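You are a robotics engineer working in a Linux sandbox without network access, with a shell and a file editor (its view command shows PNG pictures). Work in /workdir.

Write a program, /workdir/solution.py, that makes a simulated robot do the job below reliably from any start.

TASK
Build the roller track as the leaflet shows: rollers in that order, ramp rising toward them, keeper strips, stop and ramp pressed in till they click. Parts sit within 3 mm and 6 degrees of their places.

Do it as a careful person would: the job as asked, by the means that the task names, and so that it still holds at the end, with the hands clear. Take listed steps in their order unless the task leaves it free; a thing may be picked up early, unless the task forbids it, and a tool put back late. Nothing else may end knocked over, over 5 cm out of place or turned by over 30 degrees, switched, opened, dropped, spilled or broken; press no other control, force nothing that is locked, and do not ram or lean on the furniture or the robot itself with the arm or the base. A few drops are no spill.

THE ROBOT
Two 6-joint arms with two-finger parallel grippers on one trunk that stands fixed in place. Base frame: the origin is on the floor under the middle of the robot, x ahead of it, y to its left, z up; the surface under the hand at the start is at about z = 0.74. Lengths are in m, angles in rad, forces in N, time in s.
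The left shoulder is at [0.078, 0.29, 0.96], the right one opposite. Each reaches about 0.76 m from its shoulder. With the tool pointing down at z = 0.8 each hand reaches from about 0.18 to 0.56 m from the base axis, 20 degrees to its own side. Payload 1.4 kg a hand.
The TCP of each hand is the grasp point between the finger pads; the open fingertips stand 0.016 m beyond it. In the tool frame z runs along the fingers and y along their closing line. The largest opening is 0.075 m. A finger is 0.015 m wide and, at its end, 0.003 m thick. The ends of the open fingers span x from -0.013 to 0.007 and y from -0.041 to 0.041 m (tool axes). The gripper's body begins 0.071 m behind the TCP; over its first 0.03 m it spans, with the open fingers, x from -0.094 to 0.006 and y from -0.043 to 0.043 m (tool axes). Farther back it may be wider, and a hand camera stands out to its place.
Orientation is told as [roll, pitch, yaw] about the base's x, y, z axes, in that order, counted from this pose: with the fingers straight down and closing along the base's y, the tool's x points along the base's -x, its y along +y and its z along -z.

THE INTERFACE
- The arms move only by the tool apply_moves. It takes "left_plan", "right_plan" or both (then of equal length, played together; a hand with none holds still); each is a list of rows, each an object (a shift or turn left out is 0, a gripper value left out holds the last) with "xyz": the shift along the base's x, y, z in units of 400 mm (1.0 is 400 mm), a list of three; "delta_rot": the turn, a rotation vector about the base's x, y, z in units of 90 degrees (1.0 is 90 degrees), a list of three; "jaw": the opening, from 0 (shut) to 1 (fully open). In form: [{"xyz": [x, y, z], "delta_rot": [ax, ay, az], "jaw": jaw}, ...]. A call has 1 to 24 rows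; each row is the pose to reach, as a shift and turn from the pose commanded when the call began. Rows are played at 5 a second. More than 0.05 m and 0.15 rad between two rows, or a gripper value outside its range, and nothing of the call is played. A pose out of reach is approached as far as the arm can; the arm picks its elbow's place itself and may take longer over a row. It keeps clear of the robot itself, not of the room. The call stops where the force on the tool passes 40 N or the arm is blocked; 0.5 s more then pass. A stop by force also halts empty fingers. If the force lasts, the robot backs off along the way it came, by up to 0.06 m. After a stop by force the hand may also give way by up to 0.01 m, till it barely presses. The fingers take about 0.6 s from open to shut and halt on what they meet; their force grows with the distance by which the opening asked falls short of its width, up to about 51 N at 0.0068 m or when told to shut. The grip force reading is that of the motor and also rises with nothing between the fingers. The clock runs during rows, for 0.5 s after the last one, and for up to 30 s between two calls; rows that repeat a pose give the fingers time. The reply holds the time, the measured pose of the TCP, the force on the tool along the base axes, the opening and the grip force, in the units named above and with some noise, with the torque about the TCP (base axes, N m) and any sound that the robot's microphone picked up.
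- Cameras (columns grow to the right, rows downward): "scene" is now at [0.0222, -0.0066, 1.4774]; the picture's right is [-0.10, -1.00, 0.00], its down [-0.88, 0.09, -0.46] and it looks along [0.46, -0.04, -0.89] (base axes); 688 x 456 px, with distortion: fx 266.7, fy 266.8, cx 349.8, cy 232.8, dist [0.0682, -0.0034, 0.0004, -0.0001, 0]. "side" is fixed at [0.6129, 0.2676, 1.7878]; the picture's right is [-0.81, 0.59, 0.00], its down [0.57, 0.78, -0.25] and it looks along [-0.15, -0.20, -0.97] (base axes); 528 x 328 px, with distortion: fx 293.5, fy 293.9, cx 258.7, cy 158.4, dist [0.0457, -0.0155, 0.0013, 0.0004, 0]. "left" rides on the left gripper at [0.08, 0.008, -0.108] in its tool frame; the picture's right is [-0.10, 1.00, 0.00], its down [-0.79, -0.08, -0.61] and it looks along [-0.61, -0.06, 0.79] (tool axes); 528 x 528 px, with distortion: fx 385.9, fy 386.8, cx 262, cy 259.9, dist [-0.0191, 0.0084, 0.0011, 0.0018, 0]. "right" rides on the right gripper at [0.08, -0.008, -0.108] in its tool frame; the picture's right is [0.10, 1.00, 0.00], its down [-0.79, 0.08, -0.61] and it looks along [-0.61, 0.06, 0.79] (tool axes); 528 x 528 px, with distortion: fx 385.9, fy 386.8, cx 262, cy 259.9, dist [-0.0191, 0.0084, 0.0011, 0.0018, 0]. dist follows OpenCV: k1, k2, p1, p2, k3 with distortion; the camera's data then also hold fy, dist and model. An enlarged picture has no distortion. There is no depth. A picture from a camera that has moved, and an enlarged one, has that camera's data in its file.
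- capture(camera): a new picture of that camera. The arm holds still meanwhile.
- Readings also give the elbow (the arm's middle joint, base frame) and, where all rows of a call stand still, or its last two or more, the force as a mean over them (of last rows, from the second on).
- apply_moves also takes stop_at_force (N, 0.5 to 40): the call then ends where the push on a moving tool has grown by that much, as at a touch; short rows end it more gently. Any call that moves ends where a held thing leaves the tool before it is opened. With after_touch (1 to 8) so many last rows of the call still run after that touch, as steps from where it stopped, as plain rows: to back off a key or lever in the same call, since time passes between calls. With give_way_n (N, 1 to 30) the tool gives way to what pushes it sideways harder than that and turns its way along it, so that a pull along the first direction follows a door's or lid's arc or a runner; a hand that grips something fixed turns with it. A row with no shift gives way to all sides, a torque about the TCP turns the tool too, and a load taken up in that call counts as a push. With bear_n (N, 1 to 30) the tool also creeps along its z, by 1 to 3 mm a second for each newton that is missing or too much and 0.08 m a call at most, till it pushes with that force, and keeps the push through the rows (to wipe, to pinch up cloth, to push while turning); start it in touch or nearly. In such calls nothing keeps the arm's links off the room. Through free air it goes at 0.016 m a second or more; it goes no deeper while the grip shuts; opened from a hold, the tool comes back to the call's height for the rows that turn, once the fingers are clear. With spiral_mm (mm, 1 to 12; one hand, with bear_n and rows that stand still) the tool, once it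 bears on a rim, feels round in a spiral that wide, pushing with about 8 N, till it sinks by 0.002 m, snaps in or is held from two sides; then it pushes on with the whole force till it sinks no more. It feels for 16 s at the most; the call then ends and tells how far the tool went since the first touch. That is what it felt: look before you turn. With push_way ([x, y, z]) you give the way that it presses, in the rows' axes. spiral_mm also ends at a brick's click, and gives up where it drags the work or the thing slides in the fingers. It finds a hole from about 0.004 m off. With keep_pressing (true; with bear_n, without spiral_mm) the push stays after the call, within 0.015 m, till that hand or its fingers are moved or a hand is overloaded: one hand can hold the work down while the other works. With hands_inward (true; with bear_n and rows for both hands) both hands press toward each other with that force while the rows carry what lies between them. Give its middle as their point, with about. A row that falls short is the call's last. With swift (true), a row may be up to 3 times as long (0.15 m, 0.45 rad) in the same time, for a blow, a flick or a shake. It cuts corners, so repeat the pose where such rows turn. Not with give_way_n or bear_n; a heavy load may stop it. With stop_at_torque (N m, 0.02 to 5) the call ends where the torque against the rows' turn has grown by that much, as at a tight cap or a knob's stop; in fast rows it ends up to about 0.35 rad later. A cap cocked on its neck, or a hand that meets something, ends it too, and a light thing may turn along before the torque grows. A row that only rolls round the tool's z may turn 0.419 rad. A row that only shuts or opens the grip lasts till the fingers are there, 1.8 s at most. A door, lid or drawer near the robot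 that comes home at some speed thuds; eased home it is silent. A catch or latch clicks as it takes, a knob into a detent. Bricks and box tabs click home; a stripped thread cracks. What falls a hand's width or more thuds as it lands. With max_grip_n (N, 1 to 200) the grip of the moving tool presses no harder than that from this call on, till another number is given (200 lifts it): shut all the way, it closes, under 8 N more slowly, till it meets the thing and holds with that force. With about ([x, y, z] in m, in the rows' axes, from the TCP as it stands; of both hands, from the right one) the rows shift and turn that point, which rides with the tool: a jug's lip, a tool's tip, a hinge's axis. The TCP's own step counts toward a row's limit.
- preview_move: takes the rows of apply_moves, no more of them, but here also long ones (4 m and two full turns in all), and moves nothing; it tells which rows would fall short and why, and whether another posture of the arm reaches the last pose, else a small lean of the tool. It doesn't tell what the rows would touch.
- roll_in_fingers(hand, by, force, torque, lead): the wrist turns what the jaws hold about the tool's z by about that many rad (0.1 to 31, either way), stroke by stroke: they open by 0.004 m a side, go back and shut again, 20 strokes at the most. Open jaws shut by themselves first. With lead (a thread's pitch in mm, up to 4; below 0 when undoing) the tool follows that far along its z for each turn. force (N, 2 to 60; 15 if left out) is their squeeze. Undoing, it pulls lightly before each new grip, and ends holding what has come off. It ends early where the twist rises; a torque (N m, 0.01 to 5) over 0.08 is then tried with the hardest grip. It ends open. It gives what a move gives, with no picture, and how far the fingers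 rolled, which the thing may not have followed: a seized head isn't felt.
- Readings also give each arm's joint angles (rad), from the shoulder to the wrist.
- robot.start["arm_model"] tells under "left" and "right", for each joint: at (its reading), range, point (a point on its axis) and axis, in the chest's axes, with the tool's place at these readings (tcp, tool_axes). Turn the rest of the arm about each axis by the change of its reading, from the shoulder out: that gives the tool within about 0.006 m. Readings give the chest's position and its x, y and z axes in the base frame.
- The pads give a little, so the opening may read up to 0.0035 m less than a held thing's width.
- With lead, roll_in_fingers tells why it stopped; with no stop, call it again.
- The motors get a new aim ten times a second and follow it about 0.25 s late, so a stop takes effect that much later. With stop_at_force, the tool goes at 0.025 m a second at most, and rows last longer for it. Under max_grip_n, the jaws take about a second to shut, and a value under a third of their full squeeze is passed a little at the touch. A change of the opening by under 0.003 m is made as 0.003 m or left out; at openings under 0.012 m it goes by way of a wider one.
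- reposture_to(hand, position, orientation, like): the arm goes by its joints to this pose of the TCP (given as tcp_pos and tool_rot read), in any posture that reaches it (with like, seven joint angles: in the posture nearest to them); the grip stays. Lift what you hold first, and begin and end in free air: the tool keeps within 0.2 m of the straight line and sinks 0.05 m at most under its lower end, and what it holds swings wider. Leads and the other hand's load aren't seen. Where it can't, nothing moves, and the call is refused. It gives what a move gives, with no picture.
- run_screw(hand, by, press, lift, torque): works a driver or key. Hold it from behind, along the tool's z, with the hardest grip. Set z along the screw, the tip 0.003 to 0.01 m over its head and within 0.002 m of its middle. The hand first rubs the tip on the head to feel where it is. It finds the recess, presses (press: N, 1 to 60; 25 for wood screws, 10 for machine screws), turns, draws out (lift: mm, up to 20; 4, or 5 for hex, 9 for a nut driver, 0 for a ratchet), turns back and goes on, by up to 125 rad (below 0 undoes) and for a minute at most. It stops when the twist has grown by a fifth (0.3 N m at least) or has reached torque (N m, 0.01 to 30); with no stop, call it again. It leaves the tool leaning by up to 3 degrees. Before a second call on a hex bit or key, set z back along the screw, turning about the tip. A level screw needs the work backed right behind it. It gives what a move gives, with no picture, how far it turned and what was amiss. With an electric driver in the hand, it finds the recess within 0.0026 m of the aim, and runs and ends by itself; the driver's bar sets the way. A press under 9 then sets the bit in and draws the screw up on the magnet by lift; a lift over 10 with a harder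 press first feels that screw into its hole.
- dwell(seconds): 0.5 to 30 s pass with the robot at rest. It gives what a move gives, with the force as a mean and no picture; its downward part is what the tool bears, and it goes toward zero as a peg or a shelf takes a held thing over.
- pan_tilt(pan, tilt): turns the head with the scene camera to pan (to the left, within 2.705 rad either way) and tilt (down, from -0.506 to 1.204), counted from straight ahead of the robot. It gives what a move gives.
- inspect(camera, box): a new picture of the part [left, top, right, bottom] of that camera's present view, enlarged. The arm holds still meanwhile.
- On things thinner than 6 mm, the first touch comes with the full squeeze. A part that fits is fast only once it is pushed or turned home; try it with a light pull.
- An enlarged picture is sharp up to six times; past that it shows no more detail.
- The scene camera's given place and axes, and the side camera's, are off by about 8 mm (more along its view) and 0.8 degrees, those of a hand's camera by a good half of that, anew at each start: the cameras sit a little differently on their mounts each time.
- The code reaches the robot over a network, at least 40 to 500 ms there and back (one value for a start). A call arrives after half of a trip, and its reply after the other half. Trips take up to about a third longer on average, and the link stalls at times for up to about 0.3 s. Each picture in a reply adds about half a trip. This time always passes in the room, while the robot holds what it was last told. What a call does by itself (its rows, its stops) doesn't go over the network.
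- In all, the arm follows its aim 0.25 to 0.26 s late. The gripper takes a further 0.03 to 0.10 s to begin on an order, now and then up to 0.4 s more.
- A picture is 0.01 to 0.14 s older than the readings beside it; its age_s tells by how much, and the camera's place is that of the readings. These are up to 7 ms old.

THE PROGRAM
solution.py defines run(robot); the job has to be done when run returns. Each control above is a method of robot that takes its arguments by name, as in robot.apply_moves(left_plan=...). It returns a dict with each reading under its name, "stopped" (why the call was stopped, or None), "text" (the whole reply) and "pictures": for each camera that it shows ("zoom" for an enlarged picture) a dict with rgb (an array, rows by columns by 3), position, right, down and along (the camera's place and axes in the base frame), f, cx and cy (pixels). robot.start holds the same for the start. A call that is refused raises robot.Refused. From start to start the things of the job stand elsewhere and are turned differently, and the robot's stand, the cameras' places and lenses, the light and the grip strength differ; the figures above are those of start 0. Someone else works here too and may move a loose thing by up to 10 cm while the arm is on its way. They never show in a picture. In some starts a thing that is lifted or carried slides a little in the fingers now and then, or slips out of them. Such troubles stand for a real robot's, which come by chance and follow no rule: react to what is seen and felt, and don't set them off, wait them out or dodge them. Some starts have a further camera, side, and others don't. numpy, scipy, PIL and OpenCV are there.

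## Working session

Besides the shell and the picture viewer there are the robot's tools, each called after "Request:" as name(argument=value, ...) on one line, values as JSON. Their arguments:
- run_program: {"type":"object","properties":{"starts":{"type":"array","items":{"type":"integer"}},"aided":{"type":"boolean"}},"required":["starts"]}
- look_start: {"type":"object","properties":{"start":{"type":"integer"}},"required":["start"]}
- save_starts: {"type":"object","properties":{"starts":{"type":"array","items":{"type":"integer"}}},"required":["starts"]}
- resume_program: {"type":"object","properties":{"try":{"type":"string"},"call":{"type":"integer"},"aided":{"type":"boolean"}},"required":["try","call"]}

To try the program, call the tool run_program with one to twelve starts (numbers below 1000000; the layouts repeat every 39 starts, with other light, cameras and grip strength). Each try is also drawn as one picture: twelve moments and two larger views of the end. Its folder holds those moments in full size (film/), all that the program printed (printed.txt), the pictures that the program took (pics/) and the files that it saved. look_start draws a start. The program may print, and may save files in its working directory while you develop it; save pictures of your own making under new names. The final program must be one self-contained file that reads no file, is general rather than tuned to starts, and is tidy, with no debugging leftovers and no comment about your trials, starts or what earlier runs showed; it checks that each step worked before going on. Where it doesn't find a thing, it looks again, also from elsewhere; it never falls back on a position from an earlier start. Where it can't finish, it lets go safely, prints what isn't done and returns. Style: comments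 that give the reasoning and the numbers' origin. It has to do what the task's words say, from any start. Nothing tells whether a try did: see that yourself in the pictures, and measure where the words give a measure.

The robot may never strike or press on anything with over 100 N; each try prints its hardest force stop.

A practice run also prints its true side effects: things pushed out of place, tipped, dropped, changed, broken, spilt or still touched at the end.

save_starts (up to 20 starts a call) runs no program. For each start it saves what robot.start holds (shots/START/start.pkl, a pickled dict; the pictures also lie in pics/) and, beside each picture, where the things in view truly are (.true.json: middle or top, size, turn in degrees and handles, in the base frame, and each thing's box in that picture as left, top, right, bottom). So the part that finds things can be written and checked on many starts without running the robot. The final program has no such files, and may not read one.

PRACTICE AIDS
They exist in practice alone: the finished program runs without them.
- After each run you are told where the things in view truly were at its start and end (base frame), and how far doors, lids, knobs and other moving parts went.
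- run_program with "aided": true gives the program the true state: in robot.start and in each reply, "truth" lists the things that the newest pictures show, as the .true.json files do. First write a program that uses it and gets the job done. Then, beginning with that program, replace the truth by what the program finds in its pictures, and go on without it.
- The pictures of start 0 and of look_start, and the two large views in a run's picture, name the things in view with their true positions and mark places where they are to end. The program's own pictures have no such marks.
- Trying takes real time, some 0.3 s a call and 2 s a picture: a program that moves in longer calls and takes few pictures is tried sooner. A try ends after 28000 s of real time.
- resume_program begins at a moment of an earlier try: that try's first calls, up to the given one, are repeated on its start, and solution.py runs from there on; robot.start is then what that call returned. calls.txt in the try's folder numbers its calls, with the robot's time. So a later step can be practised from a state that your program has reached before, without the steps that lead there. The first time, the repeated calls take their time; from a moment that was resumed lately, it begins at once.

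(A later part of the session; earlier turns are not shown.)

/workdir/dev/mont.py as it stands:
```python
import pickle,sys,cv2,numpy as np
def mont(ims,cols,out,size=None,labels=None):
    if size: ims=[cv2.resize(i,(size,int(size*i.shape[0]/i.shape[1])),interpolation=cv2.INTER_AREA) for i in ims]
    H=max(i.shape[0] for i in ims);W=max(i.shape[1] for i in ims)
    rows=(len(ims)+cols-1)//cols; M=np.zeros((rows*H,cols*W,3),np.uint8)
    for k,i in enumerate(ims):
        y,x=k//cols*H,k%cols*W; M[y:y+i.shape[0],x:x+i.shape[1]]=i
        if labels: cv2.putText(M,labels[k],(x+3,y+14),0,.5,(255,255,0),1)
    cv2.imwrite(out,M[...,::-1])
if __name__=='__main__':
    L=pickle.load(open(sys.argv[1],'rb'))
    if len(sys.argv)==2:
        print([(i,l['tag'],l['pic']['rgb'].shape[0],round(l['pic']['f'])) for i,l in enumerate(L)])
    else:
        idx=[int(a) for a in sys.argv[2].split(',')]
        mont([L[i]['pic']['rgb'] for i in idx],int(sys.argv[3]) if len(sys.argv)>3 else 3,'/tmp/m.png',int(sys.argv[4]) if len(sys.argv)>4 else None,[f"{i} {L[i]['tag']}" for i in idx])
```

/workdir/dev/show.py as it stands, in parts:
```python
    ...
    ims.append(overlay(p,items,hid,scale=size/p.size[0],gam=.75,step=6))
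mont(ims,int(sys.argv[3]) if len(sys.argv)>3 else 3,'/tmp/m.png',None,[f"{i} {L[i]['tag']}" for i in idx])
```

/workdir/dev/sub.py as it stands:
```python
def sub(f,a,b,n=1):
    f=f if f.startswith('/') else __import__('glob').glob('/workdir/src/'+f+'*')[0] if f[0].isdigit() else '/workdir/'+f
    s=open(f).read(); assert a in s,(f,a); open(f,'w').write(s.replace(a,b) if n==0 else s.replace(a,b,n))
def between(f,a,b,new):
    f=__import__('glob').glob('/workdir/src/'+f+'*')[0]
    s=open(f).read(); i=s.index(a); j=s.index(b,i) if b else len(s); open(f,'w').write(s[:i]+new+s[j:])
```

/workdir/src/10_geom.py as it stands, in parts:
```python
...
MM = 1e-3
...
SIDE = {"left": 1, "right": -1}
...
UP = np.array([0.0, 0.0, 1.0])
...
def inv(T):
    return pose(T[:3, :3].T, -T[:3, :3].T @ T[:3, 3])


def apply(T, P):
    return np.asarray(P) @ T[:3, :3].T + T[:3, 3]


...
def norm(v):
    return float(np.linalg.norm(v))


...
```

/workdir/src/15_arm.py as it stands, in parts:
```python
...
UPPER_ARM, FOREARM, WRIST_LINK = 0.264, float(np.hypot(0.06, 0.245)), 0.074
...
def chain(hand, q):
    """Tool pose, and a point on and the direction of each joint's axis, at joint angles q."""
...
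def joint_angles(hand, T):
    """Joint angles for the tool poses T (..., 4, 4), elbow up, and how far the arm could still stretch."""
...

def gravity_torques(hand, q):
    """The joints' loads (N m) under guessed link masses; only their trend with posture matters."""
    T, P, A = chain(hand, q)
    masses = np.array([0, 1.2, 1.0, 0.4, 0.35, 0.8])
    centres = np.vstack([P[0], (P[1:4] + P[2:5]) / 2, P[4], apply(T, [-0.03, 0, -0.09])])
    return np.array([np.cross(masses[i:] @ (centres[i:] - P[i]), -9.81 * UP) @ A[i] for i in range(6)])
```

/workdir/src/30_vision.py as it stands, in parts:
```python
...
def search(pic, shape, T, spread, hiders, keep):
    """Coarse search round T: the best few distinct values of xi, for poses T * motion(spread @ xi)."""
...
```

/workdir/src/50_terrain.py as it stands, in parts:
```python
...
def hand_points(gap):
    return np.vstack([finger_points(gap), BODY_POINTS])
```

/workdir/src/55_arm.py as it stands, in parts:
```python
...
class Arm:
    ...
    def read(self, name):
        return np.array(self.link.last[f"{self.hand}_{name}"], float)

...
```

```bash
cd /workdir; cat > dev/t_body.py <<'E'
exec(open('/workdir/dev/lib.py').read())
import re
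O=pickle.load(open('/workdir/runs/027_start0/prev.pkl','rb'))
free=[];hit=[]
for aims,t in O:
    m=re.search(r'\(row (\d+): ([^;]*); short by ([\d.]+) m and ([\d.]+)',t)
    if not m: free+=aims; continue
    k=int(m[1]); free+=aims[:max(k-1,0)]
    if 'body' in m[2]: hit.append((aims[k-1],float(m[3]),float(m[4])))
    else: print(m[2],np.round(joint_angles('left',aims[k-1])[0],2))
def seg(P,a,b):
    t=np.clip((P-a)@(b-a)/((b-a)@(b-a)),0,1); return np.linalg.norm(P-a-t[:,None]*(b-a),axis=1)
def feats(T):
    q=joint_angles('left',T)[0]; _,P,A=chain('left',q); H=apply(T,hand_points(.075)[::3]); i=seg(H,P[1],P[2]).argmin()
    low=H[H[:,2]<.92]
    return np.r_[seg(H,P[1],P[2]).min(),seg(H,P[2],P[3]).min(),seg(H,P[0]-.15*UP,P[0]).min(),low[:,0].min() if len(low) else 1,np.hypot(H[:,0],H[:,1]).min(),np.hypot(*P[3][:2]),seg(P[3:5],P[1],P[2]).min()]*1e3,q,apply(inv(T),H[i])*1e3
if __name__=='__main__':
    F=np.array([feats(T)[0] for T in free]); print(len(F),np.round(F.min(0)),np.round(np.percentile(F,1,axis=0)))
    for T,d,a in hit[::2]:
        f,q,p=feats(T); print(np.round(f).astype(int),np.round(q,1),np.round(p).astype(int),np.round(T[:3,3],2),d)
E
python3 dev/t_body.py
```

```text
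joint 6 at its end (1 is at the shoulder) [ 1.24 -0.95  2.71  0.82  1.36 -1.96]
joint 6 at its end (1 is at the shoulder) [-1.62 -0.06  2.07  1.29  1.36  1.54]
joint 6 at its end (1 is at the shoulder) [ 0.91 -0.13  2.08  0.75  1.14 -1.21]
joint 4 at its end (1 is at the shoulder) [ 0.63 -0.53  2.05  1.47  1.52 -1.54]
joint 6 at its end (1 is at the shoulder) [ 0.84  0.23  2.39  0.25  1.58 -1.28]
joint 6 at its end (1 is at the shoulder) [ 1.29  0.18  1.96  1.05  1.72 -0.95]
joint 6 at its end (1 is at the shoulder) [ 1.17  0.38  1.6   0.92  1.11 -1.1 ]
joint 6 at its end (1 is at the shoulder) [ 0.89  0.49  2.27 -0.31  1.5  -1.25]
joint 6 at its end (1 is at the shoulder) [ 0.69 -0.24  2.19  1.25  1.55 -1.44]
joint 6 at its end (1 is at the shoulder) [ 1.11 -0.11  2.41  0.49  2.2  -1.17]
joint 6 at its end (1 is at the shoulder) [ 0.88 -0.11  2.4   1.24  2.29 -1.32]
joint 6 at its end (1 is at the shoulder) [ 1.22  0.53  1.98  0.45  2.4  -1.2 ]
joint 6 at its end (1 is at the shoulder) [ 0.49 -0.43  2.25  0.71  1.28 -1.56]
joint 6 at its end (1 is at the shoulder) [ 0.22 -0.49  2.08  1.1   1.64  1.87]
joint 6 at its end (1 is at the shoulder) [-0.67  0.58  2.2   0.8   0.95  0.89]
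joint 6 at its end (1 is at the shoulder) [-0.23 -0.14  2.54  0.76  1.61  1.38]
joint 6 at its end (1 is at the shoulder) [-0.78 -0.25  2.35  1.04  1.49  0.99]
joint 4 at its end (1 is at the shoulder) [ 0.28 -0.91  2.26  1.34  1.64  2.  ]
5964 [ 16.  28.  41.  11.   4.  34. 110.] [ 41.  29.  62.  82.  86. 155. 146.]
[ 41  42  60 125 259 423 172] [-0.5 -0.4  2.4  1.3  1.5  0.8] [  9  60 -48] [0.17 0.31 0.93] 0.012
[118  38  93 145 280 361 149] [ 0.1 -0.   2.7 -0.1  1.3  0.1] [ 108    0 -140] [0.31 0.22 0.81] 0.003
[278  39 327 113 124 237 252] [1.1 0.6 1.8 0.1 1.4 0.7] [ -14   12 -200] [ 0.23 -0.15  0.81] 0.005
[150  38 133 153 244 310 219] [ 0.7  0.5  2.3  1.   1.8 -1.6] [-72 -60 -71] [0.25 0.26 0.81] 0.006
[110  32  95 154 237 420 174] [-0.   0.2  2.5  0.9  1.   1.5] [-72  61 -71] [0.21 0.18 0.85] 0.005
[ 62  33  70 122 274 315 104] [ 0.3 -0.6  2.8  0.7  2.1 -0.8] [  20  -22 -140] [0.2  0.38 0.87] 0.01
[129  34 191 164 169 359 251] [0.7 0.7 1.9 1.1 1.  0.3] [ 108   22 -119] [0.18 0.08 0.82] 0.005
[ 71  34  79  32 173 227 157] [ 1.  -0.3  2.6  0.9  2.   0.9] [  64   22 -109] [0.17 0.21 0.86] 0.011
[112  41 126 153 416 483 187] [-0.8 -0.2  2.5  0.7  1.5 -0.8] [  75  -22 -129] [0.17 0.45 0.85] 0.005
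[165  33 179  80  60 183 221] [ 1.1 -0.   2.3  0.5  1.  -0.8] [ 108  -22 -130] [0.12 0.02 0.88] 0.014
[  37   29   56 1000  264  312  146] [ 0.4 -0.5  2.5  1.3  2.2 -1.4] [-95 -61 -71] [0.2  0.39 0.97] 0.008
[ 94  39  85 144 251 391 144] [-0.2 -0.2  2.7  0.7  1.8  1.1] [  9  60 -71] [0.2  0.32 0.82] 0.017
[238  39 271 127 127 220 211] [ 1.   0.3  2.4 -0.3  1.8  0.8] [ -14   12 -200] [ 0.29 -0.05  0.84] 0.013
[234  41 268 127 127 247 206] [ 0.9  0.5  2.4 -0.5  1.5  1.3] [ -14   12 -200] [ 0.27 -0.05  0.79] 0.021
[  47   34   66 1000  287  408  143] [-0.7 -0.6  2.5  1.2  1.1  1.2] [-60  61 -65] [0.21 0.27 0.95] 0.006
[119  38 130 119 394 517 194] [-1.  -0.   2.5  0.8  1.3  1. ] [  9  61 -71] [0.22 0.4  0.85] 0.005
[ 22  36  67 172 278 364 184] [ 0.1 -0.4  2.3  1.3  1.9  0.2] [108  11 -98] [0.17 0.35 0.94] 0.006
[ 27  39  52 109 318 374 142] [-0.2 -0.6  2.6  1.2  1.9 -0.2] [ 108  -22 -129] [0.12 0.38 0.91] 0.012
[ 26  38  74 147 260 407 183] [ 0.  -0.1  2.4  1.2  1.3  0.1] [ 108   22 -119] [0.16 0.25 0.9 ] 0.011
[131  36 147 152 109 264 153] [ 0.7 -0.3  2.7  0.1  1.1  1. ] [  64   22 -140] [0.17 0.05 0.88] 0.005
[ 21  42  46 164 319 401 172] [-0.2 -0.4  2.5  1.1  1.5 -0.3] [108 -22 -98] [0.17 0.33 0.9 ] 0.007
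[184  41 201  83  64 154 231] [ 1.2  0.   2.2  0.7  1.4 -0.9] [ 108  -22 -129] [0.16 0.04 0.87] 0.037
[  16   36   74 1000  258  301  177] [ 0.4 -0.6  2.3  1.4  1.8  0. ] [108 -22 -98] [0.15 0.3  0.96] 0.019
[ 40  37  57 119 324 369 157] [ 0.1 -0.4  2.5  1.2  2.  -0.5] [  9 -60 -48] [0.15 0.38 0.92] 0.01
[ 42  42  54  89 349 438 150] [-0.4 -0.2  2.6  1.1  1.8 -0.7] [  9 -61 -71] [0.11 0.4  0.88] 0.012
[ 14  37  75 145 301 416 181] [-0.1 -0.2  2.4  1.3  1.9  0.1] [108 -22 -98] [0.15 0.37 0.93] 0.004
[ 37  42  54  92 349 420 142] [-0.6 -0.4  2.6  1.1  1.8 -0.6] [  9 -60 -71] [0.1  0.4  0.89] 0.009
[ 47  40  65 130 346 497 195] [-0.9 -0.1  2.5  0.8  1.4  0.3] [ 108   22 -119] [0.2  0.41 0.86] 0.017
[ 95  42 107 138 387 506 200] [-0.5  0.1  2.3  1.   1.7 -0.6] [108 -22 -98] [0.15 0.41 0.87] 0.016
[  22   39   70 1000  285  386  184] [-0.2 -0.5  2.4  1.2  1.8  0.1] [ 108    0 -108] [0.16 0.35 0.94] 0.007
[ 93  41 113 103 176 316 109] [ 0.3 -0.3  2.9  0.   1.5  1.2] [ -32   30 -178] [0.23 0.19 0.81] 0.011
[112  40 127 122 122 293 201] [0.7 0.  2.3 1.1 1.4 1.2] [  4  60 -54] [0.15 0.15 0.87] 0.019
[ 30  41  50 153 311 439 189] [-0.8 -0.5  2.4  1.   1.5  0.2] [ 108   22 -119] [0.19 0.4  0.92] 0.006
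[ 23  38  40 150 205 300 184] [ 0.5 -0.4  2.5  0.9  1.3  0. ] [108  11 -98] [0.18 0.18 0.91] 0.013
[138  41 135 158 369 512 199] [-0.8  0.1  2.5  0.6  1.4  0.9] [  9  60 -71] [0.23 0.39 0.81] 0.021
[ 32  39  51 168 193 279 181] [ 0.6 -0.5  2.6  0.7  1.4  0.2] [ 108   22 -119] [0.19 0.15 0.9 ] 0.008
[ 13  37  43 177 152 197 180] [ 1.2 -0.4  2.4  1.2  2.3  0.3] [108 -22 -98] [0.2  0.23 0.95] 0.015
[145  41 159 123 143 228 226] [ 1.   0.1  2.3  0.9  1.6 -0.9] [  9 -60 -71] [0.2  0.15 0.85] 0.009
[ 69  40  89 148 204 255 223] [ 0.9  0.2  2.3  0.9  1.8 -0.1] [108 -22 -98] [0.2  0.19 0.85] 0.004
[ 86  40 100 150 259 357 182] [ 0.3 -0.1  2.5  0.9  1.4 -0.8] [ 75 -22 -98] [0.2  0.26 0.86] 0.023
[173  40 193  74  84 227 173] [0.9 0.1 2.6 0.1 1.7 1.4] [ -32   30 -178] [0.21 0.07 0.79] 0.004
[ 32  41  56 174 301 415 193] [ 0.   0.   2.4  1.   1.6 -0.1] [108 -22 -98] [0.19 0.29 0.86] 0.015
[ 27  41  36 115 164 284 137] [ 0.7 -1.   2.7  0.9  1.3 -0.5] [ 75 -22 -98] [0.16 0.19 0.92] 0.013
[ 43  36  46  86 157 315  90] [ 0.1 -1.   2.8  1.1  1.2  1.4] [ -48   30 -110] [0.15 0.19 0.89] 0.015
[ 41  41  46  86 235 336 151] [ 0.2 -0.3  2.7  0.4  1.5  0.3] [  97   22 -140] [0.22 0.23 0.83] 0.017
[ 34  38  53 139 244 286 147] [ 0.6 -0.6  2.6  1.2  1.9 -0.5] [  9 -60 -71] [0.18 0.32 0.92] 0.022
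[ 55  30  48  41 204 291 135] [ 0.6 -0.1  2.6  1.   2.2  1.1] [ 53  22 -98] [0.16 0.32 0.85] 0.009
[166  41 190  76  86 146 247] [ 1.3  0.4  2.   1.1  1.8 -0.8] [ 108  -22 -129] [0.19 0.11 0.86] 0.019
[115  40 102  74 149 295 151] [ 0.5 -0.2  2.7  0.5  1.7  1.1] [  31   22 -140] [0.19 0.19 0.81] 0.018
[199  37 301 157 141 280 252] [1.1 0.8 1.4 0.9 1.2 0.2] [ 108    0 -140] [ 0.2  -0.1   0.84] 0.015
[ 99  41 103 156 242 336 187] [ 0.4  0.   2.5  0.9  1.6 -0.9] [  9 -60 -71] [0.21 0.27 0.83] 0.005
[255  37 311 155  74 216 248] [1.1 0.3 2.  0.4 1.2 1.2] [ -14   12 -200] [ 0.17 -0.09  0.87] 0.01
[ 42  37  53 146 190 290 168] [ 0.5 -0.5  2.6  0.8  1.3  0.3] [  97   22 -140] [0.16 0.17 0.9 ] 0.01
[ 43  42  39  84 255 321 143] [ 0.3 -0.5  2.8  0.4  1.5  0.2] [  97   22 -140] [0.24 0.23 0.84] 0.019
[ 44  38  61 118 154 311 144] [ 0.2 -0.9  2.6  1.2  1.3  1.3] [-49  60 -59] [0.15 0.19 0.94] 0.011
[186  32 230 155 156 270 252] [ 1.   0.5  1.7  0.9  1.1 -0.5] [ 108  -22 -129] [ 0.2  -0.01  0.86] 0.008
[146  28 136 134 142 193 210] [ 1.1  0.4  2.3  1.   2.3 -1.3] [-60 -60 -65] [0.26 0.21 0.87] 0.011
[ 47  36  61  70 161 340 148] [ 0.3 -0.2  2.5  1.2  1.2  1.3] [-54  60 -59] [0.11 0.18 0.9 ] 0.002
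[  34   39   48 1000  271  348  189] [-0.1 -0.7  2.5  0.8  1.8  0.3] [ 108   22 -119] [0.24 0.34 0.95] 0.024
[ 30  36  52 142 208 246 192] [ 0.8 -0.1  2.4  1.   1.9  0.2] [108  11 -98] [0.19 0.23 0.88] 0.007
```

```bash
cd /workdir; cat > dev/t_body2.py <<'E'
src=open('/workdir/dev/t_body.py').read().split("if __name__")[0].replace("else: print(m[2]","else: (m[2]"); exec(src)
import matplotlib; matplotlib.use('Agg')
E
python3 -c "import matplotlib" 2>&1; cat > dev/t_body2.py <<'E'
src=open('/workdir/dev/t_body.py').read().split("if __name__")[0].replace("else: print(m[2]","else: (m[2]"); exec(src)
HP=hand_points(.075)[::3]
def pts(T):
    q=joint_angles('left',T)[0]; _,P,A=chain('left',q); return np.vstack([apply(T,HP),P[3:5]])
Fp=np.vstack([pts(T) for T in free])
ims=[]
for (a,b,sel) in ((0,2,np.abs(Fp[:,1])<.1),(0,2,(Fp[:,1]>.1)&(Fp[:,1]<.22)),(0,2,(Fp[:,1]>.22)&(Fp[:,1]<.38)),(0,2,Fp[:,1]>.38),(0,1,Fp[:,2]<.8),(0,1,(Fp[:,2]>.8)&(Fp[:,2]<.87)),(0,1,(Fp[:,2]>.87)&(Fp[:,2]<.95)),(0,1,(Fp[:,2]>.95))):
    im=np.full((500,300,3),255,np.uint8); P=Fp[sel]; v=(1.2-P[:,2])*1000 if b==2 else (.55-P[:,1])*650
    u=P[:,0]*(1000 if b==2 else 650); k=(u>0)&(u<299)&(v>0)&(v<499); im[v[k].astype(int),u[k].astype(int)]=0
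    for g in range(0,500,100 if b==2 else 65): im[g,:,:2]=120; im[:,min(g,299),:2]=120
    ims.append(im)
mont(ims,4,'/tmp/m.png',None,['xz |y|<.1','y .1-.22','y .22-.38','y>.38','xy z<.8','.8-.87','.87-.95','>.95'])
E
python3 dev/t_body2.py
```

```text
Traceback (most recent call last):
  File "<string>", line 1, in <module>
    import matplotlib
ModuleNotFoundError: No module named 'matplotlib'
```

View /tmp/m.png

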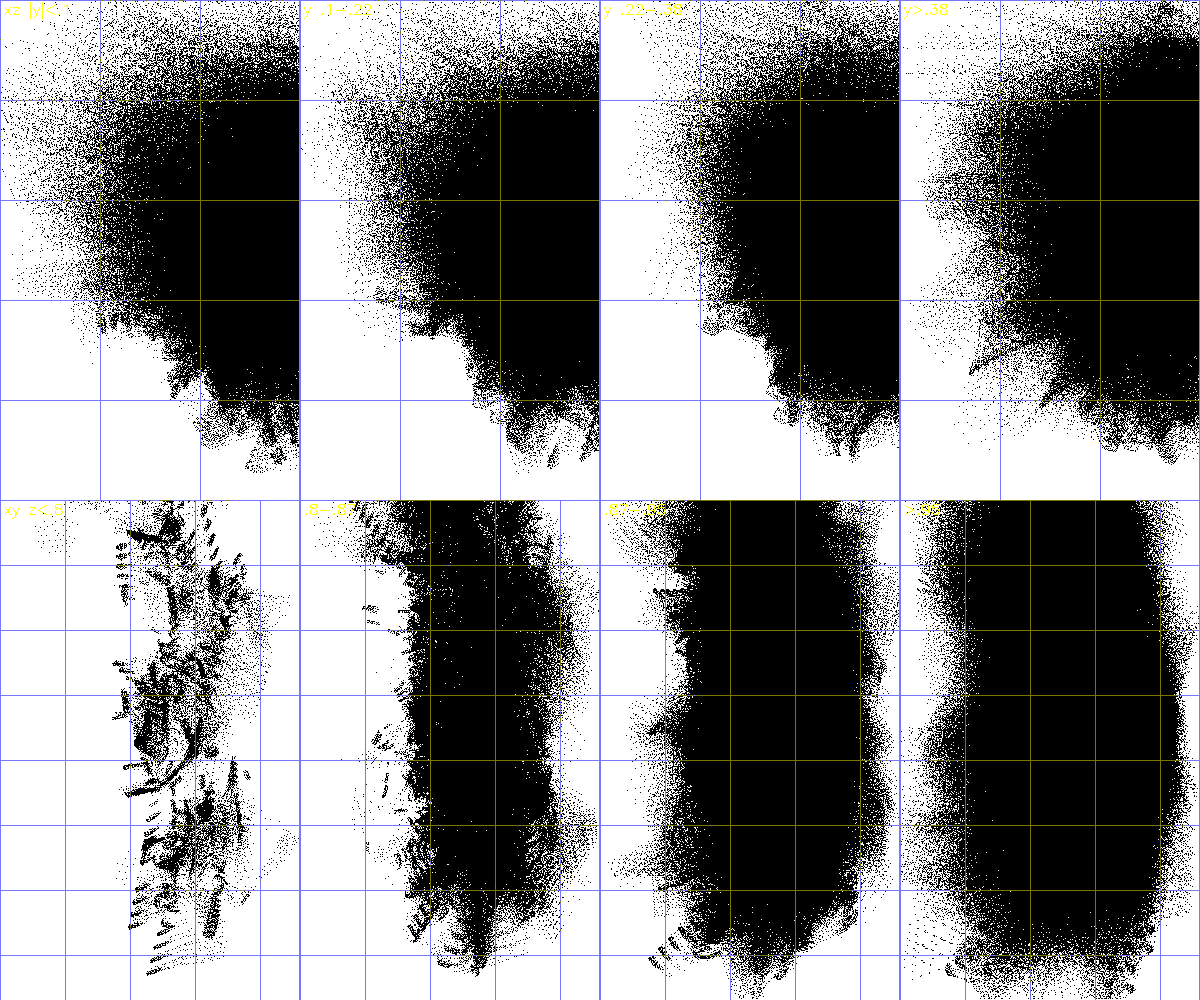

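```bash
cd /workdir; cat > /tmp/e.py <<'E'
exec(open('/workdir/dev/sub.py').read())
sub('15','''def gravity_torques(hand, q):''','''# The hand as balls (tool axes: x, y, z, radius): fingertips, the fingers' roots, camera, wrist.
HAND_BALLS = np.array([(0, 38, 10, 7), (0, -38, 10, 7), (0, 48, -62, 16), (0, -48, -62, 16), (-45, 48, -62, 14),
                       (-45, -48, -62, 14), (-85, 48, -65, 16), (-85, -48, -65, 16), (90, 0, -120, 30),
                       (-44, 0, -166, 40)]) * MM
DECK = np.array([0.17, 0.47, 0.865])  # the robot refuses to move a hand in here: x, y and z of the corner


def body_room(hand, T, q):
    """How far hands at the poses T (joint angles q) stay from the deck, the head's post and the own upper arm."""
    P = HAND_BALLS[:, :3] @ np.swapaxes(T[..., :3, :3], -1, -2) + T[..., None, :3, 3]
    swing, lean = -SIDE[hand] * q[..., :1], q[..., 1:2]
    outward = np.stack([np.cos(swing), np.sin(swing), 0 * swing], -1)
    along = outward * np.sin(lean)[..., None] + UP * np.cos(lean)[..., None]
    off = P - [0.06, 0.3 * SIDE[hand], 0.96] - 0.02 * outward
    off -= along * np.clip((off * along).sum(-1, keepdims=True), -0.03, UPPER_ARM)
    room = np.min([np.linalg.norm(off, axis=-1) - 0.045, np.hypot(P[..., 0], P[..., 1]) - 0.06,
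                   np.max([P[..., 0] - DECK[0], np.abs(P[..., 1]) - DECK[1], P[..., 2] - DECK[2]], axis=0)], axis=0)
    return (room - HAND_BALLS[:, 3]).min(-1)


def gravity_torques(hand, q):''')
E
python3 /tmp/e.py; cat > dev/t_body3.py <<'E'
src=open('/workdir/dev/t_body.py').read().split("if __name__")[0].replace("else: print(m[2]","else: (m[2]"); exec(src)
f=lambda T: body_room('left',T,joint_angles('left',T)[0])*1e3
F=f(np.array(free)); H=f(np.array([h[0] for h in hit]))
print(np.round(np.percentile(F,[0,.2,1,2,5])),np.round(np.percentile(H,[0,10,50,90,95,100])))
for i in np.argsort(-H)[:8]: T=hit[i][0]; a,q,p=feats(T); print(round(H[i]),np.round(a).astype(int),np.round(q,1),np.round(T[:3,3],2),np.round(T[:3,2],1),np.round(T[:3,0],1))
E
python3 dev/t_body3.py
```

```text
[-70. -29. -16. -10.  -1.] [-43. -30. -14.  -4.   1.  17.]
17 [ 67  38  77 135 247 357 180] [ 0.3 -0.   2.3  1.4  1.4 -1.8] [0.18 0.27 0.89] [-0.5 -0.  -0.8] [ 0.4  0.9 -0.3]
10 [177  33 155 182 368 492 209] [-0.3  0.4  2.4  0.6  2.2  1.4] [0.23 0.43 0.78] [-0.4  0.5 -0.8] [-0.1 -0.8 -0.5]
7 [142  39 166 138 133 168 241] [ 1.2  0.3  2.1  0.6  1.9 -0.3] [0.22 0.05 0.85] [ 0.3 -0.  -1. ] [-0.1  1.  -0. ]
6 [119  38 130 119 394 517 194] [-1.  -0.   2.5  0.8  1.3  1. ] [0.22 0.4  0.85] [ 0.2 -0.2 -1. ] [ 0.4 -0.9  0.3]
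4 [ 87  39 105 150 300 361 118] [-0.3 -0.6  2.9  0.4  1.9  1.3] [0.25 0.37 0.85] [ 0.3  0.4 -0.8] [ 0.2 -0.9 -0.4]
2 [117  38 130 105 147 187 202] [ 1.1  0.1  2.4  0.9  1.9 -0.9] [0.21 0.19 0.86] [ 0.2  0.3 -0.9] [0.4 0.8 0.4]
0 [178  41 184 120 115 261 205] [0.8 0.1 2.4 0.6 1.6 1.6] [0.21 0.09 0.82] [ 0.1 -0.  -1. ] [-0.7 -0.7 -0. ]
0 [180  37 269 112  97 164 252] [ 1.4  0.7  1.5  1.   2.2 -0. ] [ 0.2  -0.06  0.87] [ 0.6  0.1 -0.8] [-0.1  1.   0. ]
```

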